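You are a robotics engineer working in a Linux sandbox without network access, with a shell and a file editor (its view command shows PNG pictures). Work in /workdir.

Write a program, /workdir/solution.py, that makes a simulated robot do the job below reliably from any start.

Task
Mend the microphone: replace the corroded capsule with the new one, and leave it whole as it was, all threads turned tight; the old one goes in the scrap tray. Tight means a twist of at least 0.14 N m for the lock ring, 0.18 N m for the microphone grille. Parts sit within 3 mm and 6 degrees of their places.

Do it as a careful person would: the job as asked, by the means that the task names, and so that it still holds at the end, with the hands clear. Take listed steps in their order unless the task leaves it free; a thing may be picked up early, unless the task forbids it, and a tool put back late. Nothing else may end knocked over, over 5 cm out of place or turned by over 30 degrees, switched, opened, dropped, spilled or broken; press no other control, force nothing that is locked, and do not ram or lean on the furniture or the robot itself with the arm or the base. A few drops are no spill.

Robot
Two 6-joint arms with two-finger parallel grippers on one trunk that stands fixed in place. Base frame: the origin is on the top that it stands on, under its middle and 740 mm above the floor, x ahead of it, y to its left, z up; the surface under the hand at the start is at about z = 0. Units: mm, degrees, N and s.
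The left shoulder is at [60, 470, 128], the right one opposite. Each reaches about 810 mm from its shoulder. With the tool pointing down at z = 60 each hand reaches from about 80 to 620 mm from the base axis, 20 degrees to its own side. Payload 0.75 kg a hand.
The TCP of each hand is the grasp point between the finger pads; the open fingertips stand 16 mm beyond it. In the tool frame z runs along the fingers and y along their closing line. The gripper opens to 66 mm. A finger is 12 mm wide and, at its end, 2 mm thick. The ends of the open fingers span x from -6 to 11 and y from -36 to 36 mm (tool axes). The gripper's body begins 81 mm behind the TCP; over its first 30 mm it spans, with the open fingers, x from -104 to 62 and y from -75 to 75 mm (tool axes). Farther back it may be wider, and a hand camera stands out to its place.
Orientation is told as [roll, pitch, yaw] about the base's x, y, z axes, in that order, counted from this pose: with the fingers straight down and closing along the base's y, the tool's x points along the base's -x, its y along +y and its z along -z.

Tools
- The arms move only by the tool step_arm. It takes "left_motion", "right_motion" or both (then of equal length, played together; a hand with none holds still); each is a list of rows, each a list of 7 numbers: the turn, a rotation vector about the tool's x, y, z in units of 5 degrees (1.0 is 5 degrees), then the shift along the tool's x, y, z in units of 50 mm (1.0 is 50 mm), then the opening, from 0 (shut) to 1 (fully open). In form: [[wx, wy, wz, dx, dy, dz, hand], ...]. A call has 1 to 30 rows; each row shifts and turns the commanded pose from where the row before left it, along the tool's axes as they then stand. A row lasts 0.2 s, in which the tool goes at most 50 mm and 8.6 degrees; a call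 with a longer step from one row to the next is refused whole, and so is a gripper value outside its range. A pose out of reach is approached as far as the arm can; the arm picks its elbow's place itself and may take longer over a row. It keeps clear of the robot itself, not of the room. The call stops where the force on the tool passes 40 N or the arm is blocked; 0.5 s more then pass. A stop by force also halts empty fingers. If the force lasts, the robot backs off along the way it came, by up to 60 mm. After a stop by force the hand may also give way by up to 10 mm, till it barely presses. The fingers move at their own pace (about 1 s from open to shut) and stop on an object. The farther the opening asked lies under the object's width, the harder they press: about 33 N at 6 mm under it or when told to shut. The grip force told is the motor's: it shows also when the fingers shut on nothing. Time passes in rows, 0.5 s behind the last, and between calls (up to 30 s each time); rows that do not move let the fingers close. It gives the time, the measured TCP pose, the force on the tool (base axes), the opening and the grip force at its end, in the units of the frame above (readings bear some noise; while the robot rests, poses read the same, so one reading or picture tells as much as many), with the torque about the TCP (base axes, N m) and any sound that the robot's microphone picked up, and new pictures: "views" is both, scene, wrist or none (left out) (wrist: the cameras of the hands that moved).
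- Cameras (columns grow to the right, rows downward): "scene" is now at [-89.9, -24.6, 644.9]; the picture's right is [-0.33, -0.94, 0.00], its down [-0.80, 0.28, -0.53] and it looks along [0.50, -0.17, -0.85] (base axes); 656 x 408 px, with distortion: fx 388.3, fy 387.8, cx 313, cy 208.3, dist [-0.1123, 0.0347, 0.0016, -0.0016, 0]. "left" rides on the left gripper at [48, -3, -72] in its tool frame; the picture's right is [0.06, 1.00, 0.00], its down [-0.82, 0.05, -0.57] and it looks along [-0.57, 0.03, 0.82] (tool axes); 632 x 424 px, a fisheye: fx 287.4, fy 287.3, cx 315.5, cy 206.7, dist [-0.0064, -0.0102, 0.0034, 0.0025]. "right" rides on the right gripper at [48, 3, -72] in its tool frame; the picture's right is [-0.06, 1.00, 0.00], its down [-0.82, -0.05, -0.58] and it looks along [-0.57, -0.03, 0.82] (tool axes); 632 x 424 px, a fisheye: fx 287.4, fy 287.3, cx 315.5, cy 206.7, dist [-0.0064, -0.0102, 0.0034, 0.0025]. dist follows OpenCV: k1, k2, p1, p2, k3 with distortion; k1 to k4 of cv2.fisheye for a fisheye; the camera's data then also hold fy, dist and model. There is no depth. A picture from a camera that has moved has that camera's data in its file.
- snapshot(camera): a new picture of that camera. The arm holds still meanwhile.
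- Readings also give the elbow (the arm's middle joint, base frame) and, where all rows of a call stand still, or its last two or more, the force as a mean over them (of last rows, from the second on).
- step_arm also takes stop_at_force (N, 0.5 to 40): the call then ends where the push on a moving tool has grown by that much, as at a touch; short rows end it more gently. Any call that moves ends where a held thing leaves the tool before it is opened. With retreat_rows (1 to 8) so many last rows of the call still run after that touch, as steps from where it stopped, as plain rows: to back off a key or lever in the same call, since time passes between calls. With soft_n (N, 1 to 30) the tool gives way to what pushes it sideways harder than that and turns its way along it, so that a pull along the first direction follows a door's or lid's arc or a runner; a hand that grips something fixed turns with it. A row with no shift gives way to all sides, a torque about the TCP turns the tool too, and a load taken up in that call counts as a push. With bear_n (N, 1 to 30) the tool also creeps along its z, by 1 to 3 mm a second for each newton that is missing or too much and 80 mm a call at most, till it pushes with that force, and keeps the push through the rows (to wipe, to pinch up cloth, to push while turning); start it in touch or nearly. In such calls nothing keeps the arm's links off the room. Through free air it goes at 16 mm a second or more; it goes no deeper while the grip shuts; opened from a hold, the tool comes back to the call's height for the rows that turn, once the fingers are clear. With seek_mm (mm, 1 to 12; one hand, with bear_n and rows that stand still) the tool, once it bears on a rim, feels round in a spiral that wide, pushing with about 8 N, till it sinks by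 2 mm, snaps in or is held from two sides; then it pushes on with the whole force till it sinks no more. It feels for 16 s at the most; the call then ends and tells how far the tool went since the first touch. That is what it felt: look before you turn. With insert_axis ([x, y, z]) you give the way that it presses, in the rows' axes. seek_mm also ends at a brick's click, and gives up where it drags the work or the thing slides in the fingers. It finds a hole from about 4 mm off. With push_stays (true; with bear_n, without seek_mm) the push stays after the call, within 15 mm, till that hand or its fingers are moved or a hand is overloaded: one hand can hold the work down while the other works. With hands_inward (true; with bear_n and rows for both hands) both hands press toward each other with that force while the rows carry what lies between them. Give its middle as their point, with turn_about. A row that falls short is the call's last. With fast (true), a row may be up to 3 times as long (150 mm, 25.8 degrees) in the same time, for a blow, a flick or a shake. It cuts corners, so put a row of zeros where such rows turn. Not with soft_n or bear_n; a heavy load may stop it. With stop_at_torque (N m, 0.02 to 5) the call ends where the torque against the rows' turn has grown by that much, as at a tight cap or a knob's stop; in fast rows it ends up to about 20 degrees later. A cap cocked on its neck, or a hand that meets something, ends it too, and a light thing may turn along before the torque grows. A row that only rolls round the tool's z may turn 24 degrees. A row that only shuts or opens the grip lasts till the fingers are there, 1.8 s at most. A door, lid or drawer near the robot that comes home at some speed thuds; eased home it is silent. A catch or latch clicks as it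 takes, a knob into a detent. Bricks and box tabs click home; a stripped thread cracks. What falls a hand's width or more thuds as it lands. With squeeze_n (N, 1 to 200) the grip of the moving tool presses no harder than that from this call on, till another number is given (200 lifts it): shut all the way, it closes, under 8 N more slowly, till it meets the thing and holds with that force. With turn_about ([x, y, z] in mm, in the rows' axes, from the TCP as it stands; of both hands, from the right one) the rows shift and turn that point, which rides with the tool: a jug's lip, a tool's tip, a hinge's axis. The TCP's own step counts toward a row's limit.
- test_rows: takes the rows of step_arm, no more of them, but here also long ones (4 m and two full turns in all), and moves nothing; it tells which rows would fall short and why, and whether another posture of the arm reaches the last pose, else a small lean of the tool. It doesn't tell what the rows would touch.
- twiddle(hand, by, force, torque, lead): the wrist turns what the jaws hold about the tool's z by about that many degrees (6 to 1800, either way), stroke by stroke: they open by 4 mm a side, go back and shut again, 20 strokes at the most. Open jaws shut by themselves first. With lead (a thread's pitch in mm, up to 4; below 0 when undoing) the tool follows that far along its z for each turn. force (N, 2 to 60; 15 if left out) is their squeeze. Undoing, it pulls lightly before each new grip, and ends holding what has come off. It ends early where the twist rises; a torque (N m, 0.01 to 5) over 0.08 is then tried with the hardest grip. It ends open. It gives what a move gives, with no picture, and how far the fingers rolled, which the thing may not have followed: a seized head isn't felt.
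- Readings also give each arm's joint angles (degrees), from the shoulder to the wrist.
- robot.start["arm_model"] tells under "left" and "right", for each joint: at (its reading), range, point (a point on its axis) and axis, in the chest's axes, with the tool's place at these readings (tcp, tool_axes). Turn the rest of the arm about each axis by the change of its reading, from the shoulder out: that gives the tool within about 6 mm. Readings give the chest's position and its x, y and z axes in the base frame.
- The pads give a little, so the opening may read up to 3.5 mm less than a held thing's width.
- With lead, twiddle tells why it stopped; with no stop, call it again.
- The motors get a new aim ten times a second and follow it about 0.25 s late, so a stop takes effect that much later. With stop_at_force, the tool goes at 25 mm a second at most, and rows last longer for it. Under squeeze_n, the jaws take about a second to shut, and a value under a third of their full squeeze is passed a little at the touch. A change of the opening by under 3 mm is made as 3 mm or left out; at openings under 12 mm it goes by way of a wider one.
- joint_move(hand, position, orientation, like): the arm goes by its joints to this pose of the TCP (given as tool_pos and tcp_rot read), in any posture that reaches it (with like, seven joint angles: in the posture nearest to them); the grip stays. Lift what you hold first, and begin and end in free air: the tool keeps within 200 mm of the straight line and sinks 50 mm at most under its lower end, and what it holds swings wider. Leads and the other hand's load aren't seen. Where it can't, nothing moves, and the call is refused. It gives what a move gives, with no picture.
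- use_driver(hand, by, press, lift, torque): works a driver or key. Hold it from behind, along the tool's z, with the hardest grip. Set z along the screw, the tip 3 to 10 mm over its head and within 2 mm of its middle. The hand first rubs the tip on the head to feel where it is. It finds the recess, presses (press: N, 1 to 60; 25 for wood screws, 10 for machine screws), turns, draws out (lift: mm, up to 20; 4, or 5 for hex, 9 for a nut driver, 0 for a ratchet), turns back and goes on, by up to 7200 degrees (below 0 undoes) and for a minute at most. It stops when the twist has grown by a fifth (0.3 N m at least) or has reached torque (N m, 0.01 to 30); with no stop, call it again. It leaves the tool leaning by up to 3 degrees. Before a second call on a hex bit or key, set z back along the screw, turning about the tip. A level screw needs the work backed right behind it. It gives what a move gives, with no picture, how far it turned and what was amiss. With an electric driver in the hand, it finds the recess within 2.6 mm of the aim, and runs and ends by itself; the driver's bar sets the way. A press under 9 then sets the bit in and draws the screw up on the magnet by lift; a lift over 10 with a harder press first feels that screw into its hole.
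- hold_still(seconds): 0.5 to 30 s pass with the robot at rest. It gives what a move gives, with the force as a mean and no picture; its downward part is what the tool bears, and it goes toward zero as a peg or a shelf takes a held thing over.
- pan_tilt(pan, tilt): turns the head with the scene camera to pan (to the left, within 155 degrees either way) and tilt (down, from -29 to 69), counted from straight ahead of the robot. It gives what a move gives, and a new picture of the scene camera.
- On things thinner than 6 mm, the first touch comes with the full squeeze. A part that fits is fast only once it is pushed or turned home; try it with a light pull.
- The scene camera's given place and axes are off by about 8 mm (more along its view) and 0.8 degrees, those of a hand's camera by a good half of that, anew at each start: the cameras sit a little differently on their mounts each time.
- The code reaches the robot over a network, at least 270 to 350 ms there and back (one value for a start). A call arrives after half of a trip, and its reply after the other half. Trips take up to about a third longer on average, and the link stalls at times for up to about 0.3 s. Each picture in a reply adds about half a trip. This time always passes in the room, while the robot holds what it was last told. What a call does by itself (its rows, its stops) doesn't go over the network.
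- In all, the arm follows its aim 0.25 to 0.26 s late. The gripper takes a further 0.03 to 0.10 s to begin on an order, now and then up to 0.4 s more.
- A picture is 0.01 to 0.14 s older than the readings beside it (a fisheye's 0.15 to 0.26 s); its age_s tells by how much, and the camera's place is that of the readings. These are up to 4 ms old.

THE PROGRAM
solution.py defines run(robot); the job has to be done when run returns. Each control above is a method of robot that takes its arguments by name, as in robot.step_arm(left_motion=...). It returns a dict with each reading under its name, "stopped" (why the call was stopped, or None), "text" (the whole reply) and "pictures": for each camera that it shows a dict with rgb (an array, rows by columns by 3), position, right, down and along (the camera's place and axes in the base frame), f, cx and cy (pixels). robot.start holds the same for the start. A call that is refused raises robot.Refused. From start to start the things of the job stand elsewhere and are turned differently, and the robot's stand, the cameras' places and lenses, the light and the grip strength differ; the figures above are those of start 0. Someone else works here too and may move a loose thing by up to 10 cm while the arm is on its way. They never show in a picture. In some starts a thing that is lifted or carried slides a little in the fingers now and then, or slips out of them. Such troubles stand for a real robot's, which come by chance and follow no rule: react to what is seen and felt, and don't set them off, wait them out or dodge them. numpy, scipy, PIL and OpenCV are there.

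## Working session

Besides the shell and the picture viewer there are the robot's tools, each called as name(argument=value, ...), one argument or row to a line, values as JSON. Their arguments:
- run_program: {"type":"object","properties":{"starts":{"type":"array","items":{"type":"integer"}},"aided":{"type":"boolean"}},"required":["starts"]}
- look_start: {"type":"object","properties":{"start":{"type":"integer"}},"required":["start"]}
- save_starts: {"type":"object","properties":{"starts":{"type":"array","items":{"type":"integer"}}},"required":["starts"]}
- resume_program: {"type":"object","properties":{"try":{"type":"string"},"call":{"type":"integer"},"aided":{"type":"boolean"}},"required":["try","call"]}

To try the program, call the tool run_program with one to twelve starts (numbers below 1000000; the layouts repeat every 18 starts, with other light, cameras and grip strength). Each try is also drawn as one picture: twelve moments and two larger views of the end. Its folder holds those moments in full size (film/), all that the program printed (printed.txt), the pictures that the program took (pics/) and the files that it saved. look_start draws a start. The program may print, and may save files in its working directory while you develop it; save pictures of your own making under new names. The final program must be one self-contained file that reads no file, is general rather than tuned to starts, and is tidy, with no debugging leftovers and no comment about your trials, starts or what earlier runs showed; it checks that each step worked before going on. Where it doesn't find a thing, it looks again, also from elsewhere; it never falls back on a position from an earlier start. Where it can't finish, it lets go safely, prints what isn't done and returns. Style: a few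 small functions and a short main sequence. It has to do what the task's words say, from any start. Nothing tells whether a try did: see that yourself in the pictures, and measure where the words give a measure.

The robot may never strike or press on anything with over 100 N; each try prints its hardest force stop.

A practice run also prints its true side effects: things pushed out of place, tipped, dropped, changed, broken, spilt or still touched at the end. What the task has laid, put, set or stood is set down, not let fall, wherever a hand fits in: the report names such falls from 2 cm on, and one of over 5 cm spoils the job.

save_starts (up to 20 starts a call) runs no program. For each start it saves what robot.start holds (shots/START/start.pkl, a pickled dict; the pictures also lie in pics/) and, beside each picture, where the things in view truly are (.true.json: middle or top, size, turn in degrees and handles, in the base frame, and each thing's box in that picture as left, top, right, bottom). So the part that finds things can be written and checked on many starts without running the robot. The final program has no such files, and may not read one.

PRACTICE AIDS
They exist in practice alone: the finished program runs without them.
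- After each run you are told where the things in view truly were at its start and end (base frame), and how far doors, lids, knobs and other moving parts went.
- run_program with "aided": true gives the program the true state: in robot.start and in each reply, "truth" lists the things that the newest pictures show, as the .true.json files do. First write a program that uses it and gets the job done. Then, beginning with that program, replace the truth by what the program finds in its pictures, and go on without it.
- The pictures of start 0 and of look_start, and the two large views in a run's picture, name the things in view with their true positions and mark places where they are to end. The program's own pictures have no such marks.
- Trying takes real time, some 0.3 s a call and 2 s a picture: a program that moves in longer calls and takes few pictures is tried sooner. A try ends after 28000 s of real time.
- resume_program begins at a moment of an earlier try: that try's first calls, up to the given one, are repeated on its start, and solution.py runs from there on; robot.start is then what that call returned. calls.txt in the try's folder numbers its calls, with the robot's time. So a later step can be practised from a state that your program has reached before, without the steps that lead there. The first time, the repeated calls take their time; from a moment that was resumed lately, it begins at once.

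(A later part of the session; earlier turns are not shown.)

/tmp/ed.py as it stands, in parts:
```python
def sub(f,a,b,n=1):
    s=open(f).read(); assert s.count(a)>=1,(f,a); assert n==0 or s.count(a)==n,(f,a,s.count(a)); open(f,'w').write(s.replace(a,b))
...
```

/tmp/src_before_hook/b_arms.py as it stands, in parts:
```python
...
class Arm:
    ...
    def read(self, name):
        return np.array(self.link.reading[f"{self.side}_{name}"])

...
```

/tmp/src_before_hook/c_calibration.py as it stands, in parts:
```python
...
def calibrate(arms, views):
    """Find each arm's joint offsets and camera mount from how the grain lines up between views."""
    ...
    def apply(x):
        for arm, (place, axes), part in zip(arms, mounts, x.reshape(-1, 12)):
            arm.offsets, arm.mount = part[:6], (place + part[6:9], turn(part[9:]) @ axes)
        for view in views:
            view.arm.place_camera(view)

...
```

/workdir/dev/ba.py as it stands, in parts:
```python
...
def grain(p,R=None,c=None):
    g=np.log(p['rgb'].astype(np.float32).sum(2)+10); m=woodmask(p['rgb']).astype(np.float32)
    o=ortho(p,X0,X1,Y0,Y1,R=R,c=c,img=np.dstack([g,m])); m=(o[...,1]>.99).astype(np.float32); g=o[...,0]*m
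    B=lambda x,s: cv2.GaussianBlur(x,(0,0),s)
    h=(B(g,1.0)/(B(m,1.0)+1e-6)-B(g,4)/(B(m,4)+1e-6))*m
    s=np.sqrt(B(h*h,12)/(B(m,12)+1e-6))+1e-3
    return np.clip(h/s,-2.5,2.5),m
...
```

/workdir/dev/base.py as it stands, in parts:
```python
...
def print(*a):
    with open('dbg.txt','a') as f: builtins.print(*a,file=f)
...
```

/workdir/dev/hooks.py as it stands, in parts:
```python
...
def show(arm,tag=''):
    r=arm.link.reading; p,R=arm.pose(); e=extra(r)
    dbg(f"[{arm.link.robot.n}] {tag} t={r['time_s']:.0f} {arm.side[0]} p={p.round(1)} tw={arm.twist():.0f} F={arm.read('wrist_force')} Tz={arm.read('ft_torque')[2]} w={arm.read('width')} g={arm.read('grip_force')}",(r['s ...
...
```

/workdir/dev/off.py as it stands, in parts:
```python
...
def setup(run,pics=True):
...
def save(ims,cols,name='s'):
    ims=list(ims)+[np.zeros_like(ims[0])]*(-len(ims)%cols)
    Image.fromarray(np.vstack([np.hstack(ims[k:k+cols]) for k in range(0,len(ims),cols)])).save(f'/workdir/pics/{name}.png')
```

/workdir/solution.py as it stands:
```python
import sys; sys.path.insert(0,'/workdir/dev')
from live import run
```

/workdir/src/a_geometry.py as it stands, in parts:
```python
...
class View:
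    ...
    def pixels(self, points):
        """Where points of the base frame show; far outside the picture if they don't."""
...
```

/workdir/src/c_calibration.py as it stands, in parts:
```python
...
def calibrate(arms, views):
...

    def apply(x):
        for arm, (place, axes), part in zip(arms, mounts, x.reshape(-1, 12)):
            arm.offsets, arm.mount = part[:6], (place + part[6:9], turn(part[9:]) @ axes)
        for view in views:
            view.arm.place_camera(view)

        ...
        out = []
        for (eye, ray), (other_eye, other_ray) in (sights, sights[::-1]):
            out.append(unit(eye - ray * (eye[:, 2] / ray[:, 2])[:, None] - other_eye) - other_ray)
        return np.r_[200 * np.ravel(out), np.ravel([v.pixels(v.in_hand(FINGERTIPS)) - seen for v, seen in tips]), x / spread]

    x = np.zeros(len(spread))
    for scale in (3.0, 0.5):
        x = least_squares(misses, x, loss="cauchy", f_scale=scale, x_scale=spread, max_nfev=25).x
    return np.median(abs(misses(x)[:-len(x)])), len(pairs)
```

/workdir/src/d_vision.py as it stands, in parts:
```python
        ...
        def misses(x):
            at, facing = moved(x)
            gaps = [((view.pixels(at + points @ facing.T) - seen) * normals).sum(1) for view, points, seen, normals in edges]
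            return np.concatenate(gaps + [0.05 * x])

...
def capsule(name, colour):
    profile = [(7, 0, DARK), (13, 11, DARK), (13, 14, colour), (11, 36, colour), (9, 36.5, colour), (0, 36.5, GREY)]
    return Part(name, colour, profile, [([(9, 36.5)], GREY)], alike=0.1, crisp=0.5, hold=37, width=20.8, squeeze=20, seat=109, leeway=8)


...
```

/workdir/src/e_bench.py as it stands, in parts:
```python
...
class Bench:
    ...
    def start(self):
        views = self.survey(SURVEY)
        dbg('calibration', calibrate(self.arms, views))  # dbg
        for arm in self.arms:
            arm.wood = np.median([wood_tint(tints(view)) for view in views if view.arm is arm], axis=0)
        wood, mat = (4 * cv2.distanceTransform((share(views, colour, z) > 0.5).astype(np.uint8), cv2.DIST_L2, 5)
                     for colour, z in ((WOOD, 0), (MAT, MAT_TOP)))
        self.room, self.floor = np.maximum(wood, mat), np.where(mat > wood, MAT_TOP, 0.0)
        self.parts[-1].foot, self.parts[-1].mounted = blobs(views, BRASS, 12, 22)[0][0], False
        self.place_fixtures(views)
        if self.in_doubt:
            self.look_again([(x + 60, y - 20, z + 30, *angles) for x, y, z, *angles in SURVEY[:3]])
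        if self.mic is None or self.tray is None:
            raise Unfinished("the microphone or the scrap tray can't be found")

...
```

```bash
cd /workdir; for f in live hooks harness off lib sb drift calls fake foamx; do echo "#### $f"; cat dev/$f.py; done; cat /tmp/ed.py
```

```text
#### live
import glob,sys,os,time,traceback
sys.path.insert(0,'/workdir/dev')
from hooks import *
for _f in sorted(glob.glob('/workdir/src/[a-z]_*.py')): exec(compile(open(_f).read(),_f,'exec'))
_look=Arm.look
def _look2(self):
    v=_look(self); d=self.link.robot; v.truth=d.truth
    if d.truth: dbg(f'      [{d.n}] {os.path.basename(read_last(d))[:-4]}',brief(d))
    return v
def read_last(d): return d.files({'pictures':{c:0 for c in d.last['pictures']}}).popitem()[1] or ''
Arm.look=_look2
def truth_in_hand(view,part):
    t=[t for t in view.truth or [] if TRUE[part.name] in t['name'] and 'centre' in t]
    return ('true-tcp',np.array(t[0]['centre'])-view.tool[0],t[0].get('tilt')) if t else ''
def probe(bench,view,part):
    foot=level(bench.mic,part.seat); feet=foot+UP*np.arange(-6,25,1.0)[:,None]; s=likeness([view],part.skin,feet,UP)
    q,f,_=fit_round(view,part.marks,foot,ways=np.eye(6)[2:3],reaches=(6,3,2)); q3,f3,_=fit_round(view,part.marks,foot,ways=np.eye(6)[:3],reaches=(6,3,2))
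    dbg('   probe',part.name,'likeness',s[6].round(2),'best',s.max().round(2),'at',s.argmax()-6,'| z fit',round(q,2),(f-foot)[2].round(1),'| xyz',round(q3,2),f3-foot)
_run=run
def run(robot,replay=None,upto=0):
    t=time.time(); dev=Dev(robot,replay,upto)
    try: _run(dev)
    except Exception: dbg(traceback.format_exc()); print(traceback.format_exc()[-600:])
    dbg('END calls',dev.n,'sim',dev.last['time_s'],'cpu',round(time.process_time()))
#### hooks
from harness import *
import harness
TRUE={'grille':'grille','foam sock':'foam','lock ring':'ring','old capsule':'corroded','new capsule':'new caps'}
def brief(dev):
    out=[]
    for t in dev.truth or []:
        for k,n in (('desk','M'),('grille','G'),('foam','F'),('ring','R'),('corr','O'),('new cap','N')):
            if k in t['name'] and 'centre' in t: out.append(f"{n}{[round(x) for x in t['centre']]}{t.get('yaw'):.0f}"+(f"/{t['tilt']}" if t.get('tilt') else ''))
    return ' '.join(out).replace(', ',',')
def show(arm,tag=''):
    r=arm.link.reading; p,R=arm.pose(); e=extra(r)
    dbg(f"[{arm.link.robot.n}] {tag} t={r['time_s']:.0f} {arm.side[0]} p={p.round(1)} tw={arm.twist():.0f} F={arm.read('wrist_force')} Tz={arm.read('ft_torque')[2]} w={arm.read('width')} g={arm.read('grip_force')}",(r['stopped'] or '')[:60],[x[:70] for x in e if 'commanded pose is now' not in x] or '')
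def truth_in_hand(view,part):
    return ''
def probe(bench,view,part):
    pass
#### harness
import os,glob,pickle,builtins,time
import numpy as np
from PIL import Image
np.set_printoptions(precision=2,suppress=True,linewidth=250)
def dbg(*a):
    with open('dbg.txt','a') as f: builtins.print(*a,file=f)
def slim(r,files):
    d={k:v for k,v in r.items() if k!='pictures'}
    d['pictures']={c:{**{a:b for a,b in p.items() if a!='rgb'},'file':files.get(c)} for c,p in (r.get('pictures') or {}).items()}
    return d
def fat(r):
    d=dict(r); d['pictures']={c:{**p,'rgb':np.array(Image.open(p['file']).convert('RGB'))} for c,p in r['pictures'].items()}
    return d
def read_log(run):
    out=[]
    with open(run+'/log.pk','rb') as f:
        while True:
            try: out.append(pickle.load(f))
            except EOFError: return out
class Dev:
    """Logs every call; replays the first calls of an earlier try."""
    def __init__(s,robot,replay=None,upto=0):
        s.r=robot; s.Refused=robot.Refused if robot else Exception; s.n=0; s.old=read_log('/workdir/runs/'+replay)[:upto+1] if replay else []
        s.f=open('log.pk','wb')
        if s.old: s.start=fat(s.old[0][2]); s.put(s.old[0])
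        else: s.start=robot.start; s.put(('start',{},slim(s.start,s.files(s.start))))
        s.last=s.start; s.truth=s.start.get('truth')
    def files(s,r):
        out={}
        for c,p in (r.get('pictures') or {}).items():
            fs=sorted(glob.glob(os.getcwd()+f'/pics/*_{c}.png'),key=lambda f:int(f.split('/')[-1].split('_')[0]))
            out[c]=fs[-1] if fs else None
        return out
    def put(s,e): pickle.dump(e,s.f); s.f.flush()
    def __getattr__(s,n):
        def f(**k):
            if s.n+1<len(s.old):
                s.n+=1; e=s.old[s.n]
                if e[0]!=n: raise RuntimeError(f'replay mismatch at {s.n}: {e[0]} vs {n}')
                s.put(e)
                if 'refused' in e[2]: raise s.Refused(e[2]['refused'])
                r=fat(e[2])
            else:
                try: r=getattr(s.r,n)(**k)
                except s.Refused as x:
                    s.n+=1; s.put((n,k,{'refused':str(x),'pictures':{}})); dbg('REFUSED',s.n,n,x); raise
                s.n+=1; s.put((n,k,slim(r,s.files(r))))
            if 'left_tool_pos' in r: s.last=r
            if r.get('truth'): s.truth=r['truth']
            return r
        return f
def extra(r):
    return [l for l in r['text'].split('\n') if not l.startswith(('left_','right_','chest','head','time_s','left joints allow','right joints allow'))]
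def show(arm,tag=''):
    r=arm.link.reading; p,R=arm.pose()
    dbg(f"[{arm.link.robot.n}] {tag} t={r['time_s']} p={p.round(1)} z={np.degrees(R[:2,2]).round(1)} yaw={np.degrees(np.arctan2(-R[1,0],-R[0,0])):.0f} F={arm.read('wrist_force')} T={arm.read('ft_torque')} w={arm.read('width')} g={arm.read('grip_force')}",r['stopped'] or '',extra(r) or '')
def things(dev,*names):
    for t in dev.truth or []:
        if 'centre' in t and any(n in t['name'] for n in names or ('desk','grille','caps','ring','foam','wind')): dbg('    T',t['name'],t['centre'],t.get('size'),'yaw',t.get('yaw'),'tilt',t.get('tilt'))
def true_of(truth,name):
    return [t for t in truth if name in t['name'] and 'centre' in t][0]
#### off
import sys,os; sys.path.insert(0,'/workdir/dev')
from lib import *; from harness import *
def setup(run,pics=True):
    log=read_log('/workdir/runs/'+run)
    class Rb: start=fat(log[0][2])
    link=Link(Rb); arms=[Arm(link,s) for s in ('left','right')]; views=[]
    for i,(name,k,r) in enumerate(log[1:],1):
        if 'left_tool_pos' in r: link.reading=r
        for a in arms:
            if a.side in r['pictures'] and (pics is True or len(views)<18 or i in pics):
                v=a.view(fat(r)); v.n=i; v.truth=r.get('truth'); v.file=r['pictures'][a.side]['file']; views.append(v)
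    key='/workdir/dev/cache_%s.pk'%abs(int(Rb.start['pictures']['left']['rgb'].sum()))
    if not os.path.exists(key):
        calibrate(arms,views[:18]); pickle.dump([(a.offsets,a.mount) for a in arms],open(key,'wb'))
    for a,(o,m) in zip(arms,pickle.load(open(key,'rb'))):
        a.offsets,a.mount=o,m; a.wood=np.median([wood_tint(tints(v)) for v in views[:18] if v.arm is a],0)
    for v in views: v.arm.place_camera(v)
    return log,arms,views
PAL=np.array([(200,170,110),(60,140,70),(150,150,170),(255,230,0),(255,110,0),(220,0,0),(0,0,0),(0,0,255)],np.uint8)
def paint(v,items,scale=2,col=(0,255,0)):
    im=cv2.resize(v.rgb,None,fx=scale,fy=scale,interpolation=cv2.INTER_CUBIC)
    for shape,foot,axis in items:
        for u in outline(v,shape,foot,frame_of(axis))[1][::2]: cv2.circle(im,tuple(np.round(((u+.5)*scale-.5)*16).astype(int)),12,col,-1,cv2.LINE_AA,4)
    return im
def save(ims,cols,name='s'):
    ims=list(ims)+[np.zeros_like(ims[0])]*(-len(ims)%cols)
    Image.fromarray(np.vstack([np.hstack(ims[k:k+cols]) for k in range(0,len(ims),cols)])).save(f'/workdir/pics/{name}.png')
#### lib
import glob,sys,os,time
for _f in sorted(glob.glob('/workdir/src/[a-z]_*.py')): exec(compile(open(_f).read(),_f,'exec'))
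#### sb
# context of setbacks: sb.py RUN [before] [after] [max]
import sys,re
run=sys.argv[1]; a,b,m=[int(x) for x in (sys.argv[2:]+['6','2','3'][len(sys.argv)-2:])]
L=open(f'/workdir/runs/{run}/dbg.txt').read().split('\n')
L=[re.sub(r'  +',' ',re.sub(r' \d+_(left|right)','',l))[:175] for l in L if '] setback t=' not in l and not l.startswith(('fixtures','   held lik'))]
idx=[i for i,l in enumerate(L) if l.startswith('SETBACK')][:m]; keep=sorted({j for i in idx for j in range(max(i-a,0),min(i+b+1,len(L)))})
print('==',run)
for k,j in enumerate(keep):
    if k and keep[k-1]!=j-1: print('...')
    print(L[j])
#### drift
# prints the log lines around each change of the microphone's true pose
import sys,re
for run in sys.argv[1:]:
    L=open(f'/workdir/runs/{run}/dbg.txt').read().split('\n'); last=None; since=[]; print('==',run)
    for l in L:
        m=re.search(r' M\[(-?\d+),(-?\d+),(\d+)\](-?\d+)(/\d+)?',l)
        if m:
            cur=[int(m.group(i)) for i in (1,2,4)]
            if last is None: first=cur
            if last and (abs(cur[0]-last[0])+abs(cur[1]-last[1])>2 or abs(cur[2]-last[2])>1):
                for s in since[-5:]: print('   ',s[:150])
                print('  MOVED',[a-b for a,b in zip(cur,last)],m.group(5) or '')
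            last=cur; since=[]
        elif l.startswith(('[','   mic','SETB')): since.append(l)
    if last: print(' total',[a-b for a,b in zip(last,first)])
#### calls
import sys; sys.path.insert(0,'/workdir/dev')
from harness import *
log=read_log('/workdir/runs/'+sys.argv[1]); a,b=int(sys.argv[2]),int(sys.argv[3])
for i,(n,k,r) in enumerate(log):
    if a<=i<=b and 'left_tool_pos' in r:
        s='left' if 'left_motion' in k else 'right'; rows=np.array(k.get(s+'_motion',[[0]*7]))
        print(i,r['time_s'],s[0],len(rows),(rows[:,:6].sum(0)*[5,5,5,50,50,50]).round(1),round(rows[-1,6],2),{x:y for x,y in k.items() if 'motion' not in x} or '',r[s+'_tool_pos'],'F',r[s+'_wrist_force'],'Tz',r[s+'_ft_torque'][2],'w',r[s+'_width'],r[s+'_grip_force'],extra(r) or '',[p['file'].split('/')[-1] for p in r['pictures'].values()] or '')
#### fake
# planning check without a robot: random rest poses
from off import *
import lib
lib.dbg=lambda *a:None
rng=np.random.default_rng(0); tot={}
for run in sys.argv[2:]:
    log,arms,views=setup(run,())
    class Rb: start=fat(log[0][2])
    b=Bench(Rb); b.arms=arms
    b.survey=lambda poses:views[:18]; lib.calibrate=lambda *a:0
    b.start(); grille,foam,ring,old,new=b.parts
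    s,new.foot,new.axis=rest_pose(sorted(views[:18],key=lambda v:np.linalg.norm(v.place-new.foot))[:6],new,new.foot,[0,8.5,11])
    def go(part,goal):
        out=[]
        for _ in range(5):
            if part.mounted: part.foot=level(b.mic,part.seat)
            g=goal(); arm,sl,f,a=plan_carry(b,part,g); out.append(f'{arm.side[0]}{np.degrees(np.arctan2(sl.axis[0],-sl.axis[2])):.0f}'); part.foot,part.axis,part.mounted=f,a,apart(f,b.mic)<20
            if f is g: return out
        raise Unfinished('loop '+' '.join(out))
    o=[go(p,lambda:next(b.free_spots(b.nearest_arms(b.mic)[0],p,b.mic))) for p in (grille,foam,ring)]+[go(old,lambda:level(b.tray,4)),go(new,lambda:level(b.mic,109))]
    print(run,b.mic[:2],b.tray[:2],o,[p.foot[:2] for p in (grille,foam,ring)])
    for p in (foam,grille,ring,new):
        keep=p.foot,p.axis,p.mounted
        for _ in range(int(sys.argv[1])):
            while True:
                c=np.array([rng.uniform(70,340),rng.uniform(-300,300),0])
                if all(apart(c,at)>r+p.radius for at,r,_ in b.obstacles(p)): break
            k=rng.integers(4); a=rng.uniform(0,6.28); ax=[UP,-UP][k] if k<2 else np.array([np.cos(a),np.sin(a),0])
            p.mounted=False; p.axis=ax; p.foot=level(c,p.height/2 if ax[2] else p.radius)-ax*p.height/2; t=time.time()
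            try: r=len(go(p,lambda:level(b.mic,p.seat)))
            except Unfinished as e: r='fail'; print('   ',p.name,c[:2].round(),ax,str(e)[:40],'gap',min((round(apart(c,at)-r_-p.radius),r_,round(top)) for at,r_,top in b.obstacles(p)),round(time.time()-t,1))
            tot[r]=tot.get(r,0)+1
        p.foot,p.axis,p.mounted=keep
print(tot)
#### foamx
import sys; sys.path.insert(0,'/workdir/dev')
import live
from live import *
_mount=live.mount
def T(arm):
    d=arm.link.robot; v=live._look(arm); t={k:[x for x in d.truth if k in x['name'] and 'centre' in x] for k in ('foam','desk')}
    f=t['foam'][0] if t['foam'] else {'centre':[0,0,0]}
    return v,np.array(f['centre']),f.get('tilt')
def F(arm,tag):
    v,c,t=T(arm)
    dbg(f"X [{arm.link.robot.n}] {tag} p={arm.pose()[0].round(1)} w={arm.width()} g={arm.read('grip_force')} Fz={arm.read('wrist_force')[2]} foam",c,t)
    return v,c,t
def tol(arm,f,*a,**k):
    for _ in range(5):
        try: return f(*a,**k)
        except Setback as e: dbg('X   stop',arm.width(),arm.read('grip_force'),str(e)[20:90])
def take(bench,part,arm,grips):
    held=slanted(part,0); p,axes=hand_for(bench,arm,part,held,part.foot,UP)
    arm.opening=54/66; arm.travel(p+UP*HOVER,axes); bench.sight_part(arm.look(),part)
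    p,axes=hand_for(bench,arm,part,held,part.foot,UP,like=axes)
    arm.settle(p+UP*27,axes,2.0); arm.descend(p,axes,16.0); arm.settle(p,axes,0.5,8)
    out=[]
    for shut,n in grips:
        arm.grip(shut,squeeze_n=n); out.append((arm.width(),float(arm.read('grip_force'))))
    p,axes=arm.pose(); held=axes.T@(part.foot-p)*[1,0,1],unit(axes.T@UP*[1,0,1]); dbg('X take',out,held[0])
    p,axes=hand_for(bench,arm,part,held,level(bench.mic,126),UP)
    tol(arm,arm.travel,p+UP*HOVER,axes); v,_,_=F(arm,'hover'); bench.sight_mic(v,(12,6,3,2))
    return hand_for(bench,arm,part,held,level(bench.mic,126),UP,like=axes)
def back(bench,part,arm,slid):
    p,axes=hand_for(bench,arm,part,slanted(part,0),part.foot,UP)
    tol(arm,arm.travel,p+UP*HOVER,axes); tol(arm,arm.descend,p-UP*min(slid,7),axes); arm.grip(54); arm.rise(p[2]+HOVER)
def install(experiment,run_name,call):
    def mount(bench,part):
        if part.name!='foam sock': return _mount(bench,part)
        experiment(bench,part); raise Unfinished('experiment over')
    live.mount=mount
    return lambda robot: live.run(robot,run_name,call)
def sub(f,a,b,n=1):
    s=open(f).read(); assert s.count(a)>=1,(f,a); assert n==0 or s.count(a)==n,(f,a,s.count(a)); open(f,'w').write(s.replace(a,b))
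def between(f,a,b,new):
    s=open(f).read(); i=s.index(a); j=s.index(b,i+1); open(f,'w').write(s[:i]+new+s[j:])
G,A,C,V,B,J=['/workdir/src/'+x for x in ('a_geometry.py','b_arms.py','c_calibration.py','d_vision.py','e_bench.py','f_job.py')]
```

```bash
cd /workdir; exec 2>&1
python - <<'E'
exec(open('/tmp/ed.py').read())
sub(B,"        dbg('calibration', calibrate(self.arms, views))  # dbg\n","        calibrate(self.arms, views)\n")
sub(C,"    return np.median(abs(misses(x)[:-len(x)])), len(pairs)\n","    apply(x)\n    dbg('calibration', np.median(abs(misses(x)[:-len(x)])), len(pairs))  # dbg\n")
E
cat > dev/build.py <<'E'
import glob,re,sys
head=open('/workdir/src/head.txt').read()
parts=[''.join(l for l in open(f) if not l.rstrip().endswith('# dbg')).strip('\n') for f in sorted(glob.glob('/workdir/src/[a-z]_*.py'))]
s=head+'\n\n\n'.join(parts)+'\n'
assert 'dbg' not in s and 'show(' not in s and 'truth' not in s
out=sys.argv[1] if len(sys.argv)>1 else '/workdir/solution.py'
compile(s,out,'exec'); open(out,'w').write(s); print(out,len(s.split('\n')),'lines')
E
cat > src/head.txt <<'E'
"""Replace a microphone's corroded capsule.

The hand cameras are first calibrated on the bench's wood grain. Grille, foam sock and lock ring come off and are
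parked, the old capsule goes to the scrap tray, and the new capsule and the parked parts go on in reverse order.
Each step is checked by sight or by feel; after a setback the part is looked for and the step is tried again.
"""
E
cat > dev/stub.sh <<'E'
printf "import sys; sys.path.insert(0,'/workdir/dev')\nfrom live import run\n" > /workdir/solution.py
E
python dev/build.py /tmp/built.py; python -m pyflakes /tmp/built.py; python dev/sb.py 033_start0 14 3 3
```

```text
/tmp/built.py 1213 lines
python3.13: No module named pyflakes
== 033_start0
 mic [271.44 -5.78] moved [-0.37 -0.05] 0.7
[40] closed on grille t=86 r p=[271.3 -6.2 133.6] tw=-163 F=[1.8 4.6 1. ] Tz=-0.03 w=51.3 g=6.8 
[41] unscrewed t=92 r p=[269.1 -5.8 134.8] tw=165 F=[-3.6 -6.4 -0.7] Tz=-0.07 w=51.3 g=6.2 
 [44] M[273,-6,60]-72 N[91,113,18]-179 G[273,-6,136]-155
 mic [269.38 -5.93] moved [-2.06 -0.15] 0.68
[50] closed on grille t=107 r p=[269.1 -7.3 136.7] tw=-164 F=[3.8 5.8 2.2] Tz=-0.02 w=51.7 g=7.0 
[51] unscrewed t=112 r p=[267.3 -5.1 137.5] tw=165 F=[1.7 2. 0. ] Tz=-0.01 w=50.9 g=4.5 
 [54] M[271,-6,60]-70 N[91,113,18]-179 G[271,-6,137]180
 mic [267.42 -5.83] moved [-1.95 0.1 ] 0.68
[59] closed on grille t=126 r p=[267.3 -6.1 138.4] tw=-164 F=[1.9 4. 0.2] Tz=-0.06 w=50.9 g=6.0 
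[60] unscrewed t=131 r p=[266.9 -4.7 140.9] tw=166 F=[1.5 2.5 1.8] Tz=-0.04 w=50.9 g=6.3 
[61] closed on grille t=132 r p=[267. -5. 141.] tw=166 F=[-2.8 -3.7 -2.8] Tz=-0.02 w=50.2 g=17.8 
 [63] M[270,-6,60]-70 N[91,113,18]-179 G[271,-5,154]152/1
[63] pulled, foot at -1.1 t=135 r p=[267. -4.8 157.8] tw=166 F=[-0.9 -3.3 -4. ] Tz=0.01 w=50.2 g=17.6 
SETBACK a move was stopped: stopped in row 9 (right hand): the held thing left the tool; the commanded pose is now the measured one
 [69] M[270,-6,60]-70 N[91,113,18]-179 F[271,-6,141]-69 R[270,-6,119]-70 G[160,65,26]-136/90
 [74] M[270,-6,60]-70 N[91,113,18]-179 F[271,-6,141]-69 R[270,-6,119]-70 G[105,10,26]45/90
 [78] M[270,-6,60]-70 N[91,113,18]-179 F[271,-6,141]-69 R[270,-6,119]-70 G[105,10,26]45/90
```

```bash
cd /workdir; for r in runs/033_*; do echo $r $(grep -c SETBACK $r/dbg.txt) $(tail -1 $r/dbg.txt); grep SETBACK $r/dbg.txt | sort | uniq -c; done; python dev/sb.py 033_start2 14 4 2
```

```text
runs/033_start0 1 END calls 331 sim 599.5 cpu 18
      1 SETBACK a move was stopped: stopped in row 9 (right hand): the held thing left the tool; the commanded pose is now the measured one
runs/033_start10 0 END calls 415 sim 727.9 cpu 19
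runs/033_start11 0 END calls 410 sim 744.6 cpu 21
runs/033_start13 0 END calls 416 sim 777.8 cpu 22
runs/033_start14 0 END calls 481 sim 798.2 cpu 19
runs/033_start15 0 END calls 454 sim 774.3 cpu 20
runs/033_start16 1 END calls 500 sim 890.8 cpu 22
      1 SETBACK the fingers missed the new capsule
runs/033_start17 0 END calls 428 sim 751.0 cpu 18
runs/033_start2 14 END calls 524 sim 1075.3 cpu 29
      1 SETBACK a move was stopped: stopped in row 7 (left hand): the held thing left the tool; the commanded pose is now the measured one
     13 SETBACK the new capsule isn't where it was
runs/033_start4 0 END calls 425 sim 776.6 cpu 23
runs/033_start6 0 END calls 432 sim 768.0 cpu 20
runs/033_start8 0 END calls 468 sim 807.0 cpu 22
== 033_start2
[178] lowered 0.6 t=325 r p=[ 228.2 -184.8 41.8] tw=-2 F=[-0.7 -2.1 8.8] Tz=-0.04 w=20.8 g=19.0 
 [181] M[179,17,60]-104 N[225,170,29]-90 F[299,210,24]-72 R[231,257,16]-72 G[119,151,34]-11 O[229,-183,22]-124
 part old capsule likeness 0.54 [ 228. -185.4 4. ] [0. 0. 1.] moved [ 0. -1.4]
 edges 0.82 [ 227.94 -184.97 4. ]
 [186] M[179,17,60]-104 N[225,170,29]-90 F[299,210,24]-72 R[231,257,16]-72 G[119,151,34]-11 O[229,-183,22]-124
 [190] M[179,17,60]-104 N[225,170,29]-90 F[299,210,24]-72 R[231,257,16]-72 G[119,151,34]-11 O[229,-183,22]-124
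 [194] M[179,17,60]-104 N[225,170,29]-90 F[299,210,24]-72 R[231,257,16]-72 G[119,151,34]-11 O[229,-183,22]-124
 rest new capsule crisp 0.86 [(0.45, array([225., 168., 11.]), array([0., 0., 1.])), (-0.12, array([224. , 165. , 47.5]), array([ 0., 0., -1.])), (0.02, array([241.68, 149.87,
 inspect new capsule [224. 172. 0.] -> 0.45 [225. 168. 11.] [0. 0. 1.]
CARRY new capsule left 0 [225. 168. 11.] [0. 0. 1.] -> [177.89 15.57 109. ] [0. 0. 1.]
 [198] M[179,17,60]-104 N[225,170,29]-90 F[299,210,24]-72 R[231,257,16]-72 G[119,151,34]-11 O[229,-183,22]-124
 part new capsule likeness 0.53 [225. 168. 11.] [0. 0. 1.] moved [0. 0.]
 edges 1.0 [225.75 168.07 11. ]
[202] closed on new capsule t=370 l p=[225.5 168.8 46.7] tw=3 F=[ 0.9 -0.1 5.6] Tz=-0.02 w=20.8 g=18.8 
SETBACK a move was stopped: stopped in row 7 (left hand): the held thing left the tool; the commanded pose is now the measured one
 [204] M[179,17,60]-104 N[221,223,27]132/180 F[297,213,24]-73 R[230,261,16]-73 G[119,151,34]-11 O[229,-183,22]-124
 [208] M[179,17,60]-104 N[221,223,27]132/180 F[297,213,24]-73 R[230,261,16]-73 G[119,151,34]-11 O[229,-183,22]-124
 [212] M[179,17,60]-104 N[221,223,27]132/180 F[297,213,24]-73 R[230,261,16]-73 G[119,151,34]-11 O[229,-183,22]-124
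 [216] M[179,17,60]-104 N[221,223,27]132/180 F[297,213,24]-73 R[230,261,16]-73 G[119,151,34]-11 O[229,-183,22]-124
 rest new capsule crisp 0.0 [(-0.22, array([218.36, 181.66, 8.5 ]), array([0., 0., 1.])), (-0.22, array([224.36, 168.66, 47.5 ]), array([ 0., 0., -1.])), (-0.31, array([225.16
 inspect new capsule [224.36 168.66 0. ] -> -0.22 [218.36 181.66 8.5 ] [0. 0. 1.]
 blob [220. 220. 0.] 0.50678205
 [229] M[179,17,60]-104 N[221,223,27]132/180 F[297,213,24]-73 R[230,261,16]-73 G[119,151,34]-11 O[229,-183,22]-124
 [233] M[179,17,60]-104 N[221,223,27]132/180 F[297,213,24]-73 R[230,261,16]-73 G[119,151,34]-11 O[229,-183,22]-124
 [237] M[179,17,60]-104 N[221,223,27]132/180 F[297,213,24]-73 R[230,261,16]-73 G[119,151,34]-11 O[229,-183,22]-124
 rest new capsule crisp 0.42 [(0.17, array([220., 221., 11.]), array([0., 0., 1.])), (0.01, array([218., 219., 45.]), array([ 0., 0., -1.])), (0.06, array([233.12, 240.8 , 20.
 inspect new capsule [220. 220. 0.] -> 0.17 [220. 221. 11.] [0. 0. 1.]
CARRY new capsule left 0 [220. 221. 11.] [0. 0. 1.] -> [176. 16. 109.] [0. 0. 1.]
 [241] M[179,17,60]-104 N[221,223,27]132/180 F[297,213,24]-73 R[230,261,16]-73 G[119,151,34]-11 O[229,-183,22]-124
 part new capsule likeness 0.25 [221.4 219.6 11. ] [0. 0. 1.] moved [ 1.4 -1.4]
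 edges 0.42 [220.96 223.59 11. ]
SETBACK the new capsule isn't where it was
 [245] M[179,17,60]-104 N[221,223,27]132/180 F[297,213,24]-73 R[230,261,16]-73 G[119,151,34]-11 O[229,-183,22]-124
 [249] M[179,17,60]-104 N[221,223,27]132/180 F[297,213,24]-73 R[230,261,16]-73 G[119,151,34]-11 O[229,-183,22]-124
 [253] M[179,17,60]-104 N[221,223,27]132/180 F[297,213,24]-73 R[230,261,16]-73 G[119,151,34]-11 O[229,-183,22]-124
 rest new capsule crisp 0.41 [(0.2, array([221., 221., 11.]), array([0., 0., 1.])), (-0.02, array([219. , 219. , 47.5]), array([ 0., 0., -1.])), (0.05, array([198.46, 226.03, 
```

```bash
cd /workdir; ls runs/033_start0 runs/033_start0/film | head -40; cat runs/033_start0/printed.txt; sed -n '/SETBACK a move/,$p' runs/033_start0/dbg.txt | cut -c1-220 | grep -v '^\[' | head -70
```

```text
runs/033_start0:
calls.txt
dbg.txt
film
film.png
log.pk
pics
printed.txt
solution.py

runs/033_start0/film:
00_0s.png
01_27s.png
02_64s.png
03_98s.png
04_126s.png
05_155s.png
06_193s.png
07_245s.png
08_304s.png
09_404s.png
10_505s.png
11_600s.png
Not done: no hand can get at the grille
SETBACK a move was stopped: stopped in row 9 (right hand): the held thing left the tool; the commanded pose is now the measured one
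      [69] 088_right M[270,-6,60]-70 N[91,113,18]-179 F[271,-6,141]-69 R[270,-6,119]-70 G[160,65,26]-136/90
      [74] 094_right M[270,-6,60]-70 N[91,113,18]-179 F[271,-6,141]-69 R[270,-6,119]-70 G[105,10,26]45/90
      [78] 099_right M[270,-6,60]-70 N[91,113,18]-179 F[271,-6,141]-69 R[270,-6,119]-70 G[105,10,26]45/90
      [82] 104_right M[270,-6,60]-70 N[91,113,18]-179 F[271,-6,141]-69 R[270,-6,119]-70 G[105,10,26]45/90
   rest grille crisp 0.08 [(0.56, array([227.07, -21.59,   0.  ]), array([0., 0., 1.])), (0.63, array([227.07, -21.59,  68.  ]), array([ 0.,  0., -1.])), (0.73, array([231.8 , -55.26,  25.3 ]), array([-0.14,  0.99,  0.  
   inspect grille [209.07 -39.59   0.  ] -> 0.73 [231.8  -55.26  25.3 ] [-0.14  0.99  0.  ]
CARRY foam sock right 0 [267.42  -5.83 126.  ] [0. 0. 1.] -> [140. -80.   0.] [0. 0. 1.]
      [85] 108_right M[270,-6,60]-70 N[91,113,18]-179 F[271,-6,141]-69 R[270,-6,119]-70 G[105,10,26]45/90
   mic [266.34  -5.09] moved [-1.09  0.73] 0.8
   mounted foam sock 0 likeness 0.77 edges 0.82 [ 0.67 -0.29 -0.4 ]
      [96] 121_right M[270,-6,60]-70 N[91,113,18]-179 F[143,-80,83]-49 R[270,-6,119]-70 G[105,10,26]45/90
   in hand foam sock 0.85 shift [-1.68  0.19  0.99] pitch 0.3 ('true-tcp', array([ 3.24,  0.98, -7.39]), 0)
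      [103] 129_right M[270,-6,60]-70 N[91,113,18]-179 F[144,-76,15]-49 R[270,-6,119]-70 G[105,10,26]45/90
   part foam sock likeness 0.85 [140.  -77.2   0. ] [0. 0. 1.] moved [0.  2.8]
      edges 0.98 [140.9 -76.1   0. ]
CARRY lock ring right 0 [266.34  -5.09 111.5 ] [0. 0. 1.] -> [ 100. -152.    0.] [0. 0. 1.]
      [107] 133_right M[270,-6,60]-70 N[91,113,18]-179 F[144,-76,15]-49 R[270,-6,119]-70 G[105,10,26]45/90 O[270,-6,127]-70
   mic [266.55  -4.73] moved [0.21 0.36] 0.81
   mounted lock ring 0 likeness 0.89 edges 0.63 [-0.05  0.02  0.98]
      [113] 140_right M[270,-6,60]-70 N[91,113,18]-179 F[144,-76,15]-49 R[270,-6,119]-70 G[105,10,26]45/90 O[270,-6,127]-70
   mic [266.8   -5.24] moved [ 0.25 -0.51] 0.69
      [121] 149_right M[270,-6,60]-70 N[91,113,18]-179 F[144,-76,15]-49 R[270,-6,120]-151 G[105,10,26]45/90 O[270,-6,127]-70
   mic [266.84  -5.74] moved [ 0.04 -0.5 ] 0.71
      [127] 156_right M[270,-6,60]-70 N[91,113,18]-179 F[144,-76,15]-49 R[270,-6,121]164 G[105,10,26]45/90 O[270,-6,127]-70
   mic [266.67  -5.58] moved [-0.17  0.16] 0.73
      [132] 162_right M[270,-6,60]-70 N[91,113,18]-179 F[144,-76,15]-49 R[270,-6,121]118 G[105,10,26]45/90 O[270,-6,127]-70
   mic [266.56  -5.47] moved [-0.1  0.1] 0.68
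      [137] 168_right M[270,-6,60]-70 N[91,113,18]-179 F[144,-76,15]-49 R[270,-6,138]73/1 G[105,10,26]45/90 O[270,-6,127]-70
      [143] 175_right M[270,-6,60]-70 N[91,113,18]-179 F[144,-76,15]-49 R[103,-152,73]-79 G[105,10,26]45/90
   in hand lock ring 0.82 shift [-1.16  0.17  2.09] pitch -0.1 ('true-tcp', array([  3.05,   0.31, -12.38]), 0)
      [150] 182_right M[270,-6,60]-70 N[91,113,18]-179 F[144,-76,15]-49 R[102,-152,7]-79 G[105,10,26]45/90
   part lock ring likeness 1.01 [ 100. -152.    0.] [0. 0. 1.] moved [0. 0.]
      edges 0.92 [  99.72 -153.01    0.  ]
CARRY old capsule right 0 [266.56  -5.47 109.  ] [0. 0. 1.] -> [ 224. -192.    4.] [0. 0. 1.]
      [153] 186_right M[270,-6,60]-70 N[91,113,18]-179 F[144,-76,15]-49 R[102,-152,7]-79 G[105,10,26]45/90 O[270,-6,127]-70
   mic [266.48  -4.9 ] moved [-0.08  0.58] 0.9
   mounted old capsule 0 likeness 0.29 edges 0.72 [ 0.09 -0.05 -0.9 ]
      [167] 201_right M[270,-6,60]-70 N[91,113,18]-179 F[144,-76,15]-49 R[102,-152,7]-79 G[105,10,26]45/90 O[224,-192,87]-81
   in hand old capsule 0.76 shift [ 6.15  0.58 -5.75] pitch 1.9 ('true-tcp', array([  1.85,  -1.6 , -19.85]), 0)
      [174] 208_right M[270,-6,60]-70 N[91,113,18]-179 F[144,-76,15]-49 R[102,-152,7]-79 G[105,10,26]45/90 O[227,-192,22]-80
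   part old capsule likeness 0.38 [ 224. -192.    4.] [0. 0. 1.] moved [0. 0.]
      edges 0.62 [ 224.15 -191.89    4.  ]
      [179] 214_left M[270,-6,60]-70 N[91,113,18]-179 F[144,-76,15]-49 R[102,-152,7]-79 G[105,10,26]45/90 O[227,-192,22]-80
      [183] 218_left M[270,-6,60]-70 N[91,113,18]-179 F[144,-76,15]-49 R[102,-152,7]-79 G[105,10,26]45/90 O[227,-192,22]-80
      [187] 223_left M[270,-6,60]-70 N[91,113,18]-179 F[144,-76,15]-49 R[102,-152,7]-79 G[105,10,26]45/90 O[227,-192,22]-80
   rest new capsule crisp 1.0 [(0.44, array([ 87., 111.,   0.]), array([0., 0., 1.])), (-0.14, array([ 87. , 112. ,  36.5]), array([ 0.,  0., -1.])), (-0.03, array([72.88, 89.2 , 12.  ]), array([0.5 , 0.87, 0.  ]))]
   inspect new capsule [ 88. 112.   0.] -> 0.44 [ 87. 111.   0.] [0. 0. 1.]
CARRY new capsule left -15 [ 87. 111.   0.] [0. 0. 1.] -> [266.48  -4.9  109.  ] [0. 0. 1.]
      [191] 227_left M[270,-6,60]-70 N[91,113,18]-179 F[144,-76,15]-49 R[102,-152,7]-79 G[105,10,26]45/90 O[227,-192,22]-80
   part new capsule likeness 0.63 [ 87. 111.   0.] [0. 0. 1.] moved [0. 0.]
      edges 0.99 [ 87.12 111.05   0.  ]
      [199] 236_left M[270,-6,60]-70 N[241,42,191]-139 F[144,-76,15]-49 R[102,-152,7]-79 G[105,10,26]45/90 O[227,-192,22]-80
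   in hand new capsule 0.63 shift [ 2.5   1.05 -0.2 ] pitch 1.9 ('true-tcp', array([  5.05,  -1.92, -18.81]), 0)
   mic [267.11  -6.52] moved [ 0.63 -1.63] 0.81
      [212] 249_left M[270,-6,60]-70 N[270,-6,127]-139 F[144,-76,15]-49 R[102,-152,7]-79 G[105,10,26]45/90 O[227,-192,22]-80
   mic [267.07  -6.54] moved [-0.05 -0.02] 0.8
   mounted new capsule 0 likeness 0.6 edges 0.48 [ 0.61  0.35 -0.7 ]
CARRY lock ring right 0 [  99.72 -153.01    0.  ] [0. 0. 1.] -> [267.07  -6.54 114.7 ] [0. 0. 1.]
      [216] 254_right M[270,-6,60]-70 N[270,-6,127]-139 F[144,-76,15]-49 R[102,-152,7]-79 G[105,10,26]45/90 O[227,-192,22]-80
   part lock ring likeness 1.03 [  99.72 -151.61    0.  ] [0. 0. 1.] moved [0.  1.4]
      edges 0.94 [  99.87 -152.89    0.  ]
      [225] 263_right M[270,-6,60]-70 N[270,-6,127]-139 F[144,-76,15]-49 R[271,-9,184]-88/1 G[105,10,26]45/90 O[227,-192,22]-80
   in hand lock ring 0.89 shift [-0.59  0.22  0.59] pitch -0.2 ('true-tcp', array([  3.72,  -0.72, -11.25]), 1)
   mic [266.64  -5.05] moved [-0.43  1.5 ] 0.82
      [240] 279_right M[270,-6,60]-70 N[270,-6,127]-139 F[144,-76,15]-49 R[270,-6,122]-84 G[105,10,26]45/90
   mic [266.41  -5.43] moved [-0.23 -0.39] 0.73
      [247] 287_right M[270,-6,60]-70 N[270,-6,127]-139 F[144,-76,15]-49 R[270,-6,121]-28 G[105,10,26]45/90
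   mic [266.41  -5.61] moved [-0.   -0.18] 0.71
      [253] 293_right M[271,-7,60]-71 N[271,-7,127]-140 F[144,-76,15]-49 R[271,-7,120]16 G[105,10,26]45/90
```

```bash
cd /workdir; tail -30 runs/033_start0/dbg.txt | cut -c1-220; grep -n 'CARRY' runs/033_start0/dbg.txt | cut -c1-200
```

```text
   mic [267.16  -6.51] moved [-0.17 -0.12] 0.73
[269] closed on lock ring t=505 r p=[266.8  -6.1 128.9] tw=153 F=[1.  2.3 1.2] Tz=0.02 w=35.0 g=8.5  
[270] screwed 1066 t=510 r p=[267.5  -5.7 128.5] tw=16 F=[1.4 4.2 2.5] Tz=-0.18 w=35.3 g=9.1 stopped in row 19 (right hand): the torque grew by the amoun 
      [273] 315_right M[271,-7,60]-71 N[271,-8,127]-140 F[144,-76,15]-49 R[271,-7,119]-77 G[105,10,26]45/90
   mic [267.63  -6.14] moved [0.47 0.37] 0.71
[280] closed on lock ring t=522 r p=[267.2  -7.2 130.7] tw=16 F=[3.1 9.2 2.4] Tz=0.0 w=35.0 g=22.7  
[281] tighten 0.27 t=523 r p=[267.2  -7.2 130.7] tw=15 F=[3.7 7.7 1.7] Tz=0.27 w=35.0 g=22.8  
[282] tighten 0.23 t=524 r p=[267.   -7.5 130.7] tw=12 F=[ 0.2 -1.5 -1.8] Tz=0.23 w=35.0 g=22.4  
[283] tighten 0.28 t=525 r p=[266.9  -7.5 130.7] tw=9 F=[4.2 7.6 1.5] Tz=0.28 w=35.0 g=22.9  
[284] tighten 0.26 t=526 r p=[266.9  -7.5 130.7] tw=6 F=[3.9 8.3 2. ] Tz=0.26 w=35.0 g=22.6  
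[285] tighten 0.15 t=527 r p=[266.7  -8.2 130.6] tw=2 F=[-2.8 -6.6 -5. ] Tz=0.15 w=35.0 g=22.1  
[286] tighten 0.25 t=528 r p=[266.5  -7.9 130.6] tw=-0 F=[ 0.8 -1.6 -1.6] Tz=0.25 w=35.0 g=22.4  
[287] tighten 0.46 t=530 r p=[266.5  -7.6 130.8] tw=-2 F=[1.6 3.6 0.9] Tz=0.46 w=35.0 g=23.3  
      [290] 333_right M[270,-8,60]-78 N[270,-8,127]-147 F[144,-76,15]-49 R[270,-8,119]-94 G[105,10,26]45/90 O[227,-192,22]-80
   mic [266.44  -6.89] moved [-1.19 -0.75] 0.83
   mounted lock ring 0 likeness 0.96 edges 0.68 [ 0.01 -0.01  0.79]
CARRY foam sock right 0 [140.9 -76.1   0. ] [0. 0. 1.] -> [266.44  -6.89 126.  ] [0. 0. 1.]
      [293] 336_right M[270,-8,60]-78 N[270,-8,127]-147 F[144,-76,15]-49 R[270,-8,119]-94 G[105,10,26]45/90 O[227,-192,22]-80
   part foam sock likeness 0.84 [139.5 -77.5   0. ] [0. 0. 1.] moved [-1.4 -1.4]
      edges 0.98 [140.61 -76.27   0.  ]
[297] closed on foam sock t=545 r p=[140.2 -76.7  22.5] tw=12 F=[-1.1 -1.3  2.8] Tz=-0.07 w=34.2 g=0.5  
      [300] 343_right M[270,-8,60]-78 N[270,-8,127]-147 F[267,-3,208]-70/1 R[270,-8,119]-94 G[105,10,26]45/90 O[227,-192,22]-80
   in hand foam sock 0.67 shift [-1.74  0.07  3.81] pitch 3.2 ('true-tcp', array([ 3.62, -0.95, -8.07]), 1)
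   mic [266.89  -6.95] moved [ 0.45 -0.06] 0.86
[308] hooked t=561 r p=[267.   -5.5 162.1] tw=4 F=[-3.  -7.8 -1.7] Tz=0.0 w=32.7 g=0.9  
[322] stroked t=585 r p=[267.3  -7.9 153. ] tw=90 F=[2.3 3.4 5.9] Tz=0.0 w=35.7 g=3.2  
      [326] 370_right M[270,-8,60]-78 N[270,-8,127]-148 F[270,-8,141]-72 R[270,-8,119]-94 G[105,10,26]45/90 O[227,-192,22]-80
   mic [266.65  -7.24] moved [-0.24 -0.29] 0.8
   mounted foam sock 0 likeness 0.8 edges 0.81 [-0.16 -0.28  0.25]
END calls 331 sim 599.5 cpu 18
3:CARRY grille right 0 [272.  -8. 100.] [0. 0. 1.] -> [144. -80.   0.] [0. 0. 1.]
35:CARRY foam sock right 0 [267.42  -5.83 126.  ] [0. 0. 1.] -> [140. -80.   0.] [0. 0. 1.]
47:CARRY lock ring right 0 [266.34  -5.09 111.5 ] [0. 0. 1.] -> [ 100. -152.    0.] [0. 0. 1.]
77:CARRY old capsule right 0 [266.56  -5.47 109.  ] [0. 0. 1.] -> [ 224. -192.    4.] [0. 0. 1.]
94:CARRY new capsule left -15 [ 87. 111.   0.] [0. 0. 1.] -> [266.48  -4.9  109.  ] [0. 0. 1.]
107:CARRY lock ring right 0 [  99.72 -153.01    0.  ] [0. 0. 1.] -> [267.07  -6.54 114.7 ] [0. 0. 1.]
146:CARRY foam sock right 0 [140.9 -76.1   0. ] [0. 0. 1.] -> [266.44  -6.89 126.  ] [0. 0. 1.]
```

```bash
cd /workdir; grep -n '\[2[2-4][0-9]\]' runs/033_start2/dbg.txt | cut -c1-40 | head; python - <<'E'
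import sys; sys.path.insert(0,'/workdir/dev')
from off import *
log,arms,views=setup('033_start2',(229,233,237,241))
ims=[]
for v in views[18:]:
    u=v.pixels(np.array([[221,221,27.]]))[0].astype(int); im=np.pad(v.rgb,((80,80),(80,80),(0,0)))[u[1]:u[1]+160,u[0]:u[0]+160]; ims.append(cv2.resize(im,None,fx=2.4,fy=2.4,interpolation=cv2.INTER_CUBIC))
log,arms,views=setup('033_start0',(69,74,78,82))
for v in views[18:]:
    ims.append(cv2.resize(v.rgb,(384,384),interpolation=cv2.INTER_AREA))
save(ims,4)
E
```

```text
108:      [229] 268_left M[179,17,60]-10
109:      [233] 272_left M[179,17,60]-10
110:      [237] 277_left M[179,17,60]-10
114:      [241] 281_left M[179,17,60]-10
118:[241] setback t=458 l p=[221.3 220.9
119:[241] setback t=458 r p=[ 228.9 -332
120:      [245] 285_left M[179,17,60]-10
121:      [249] 290_left M[179,17,60]-10
```

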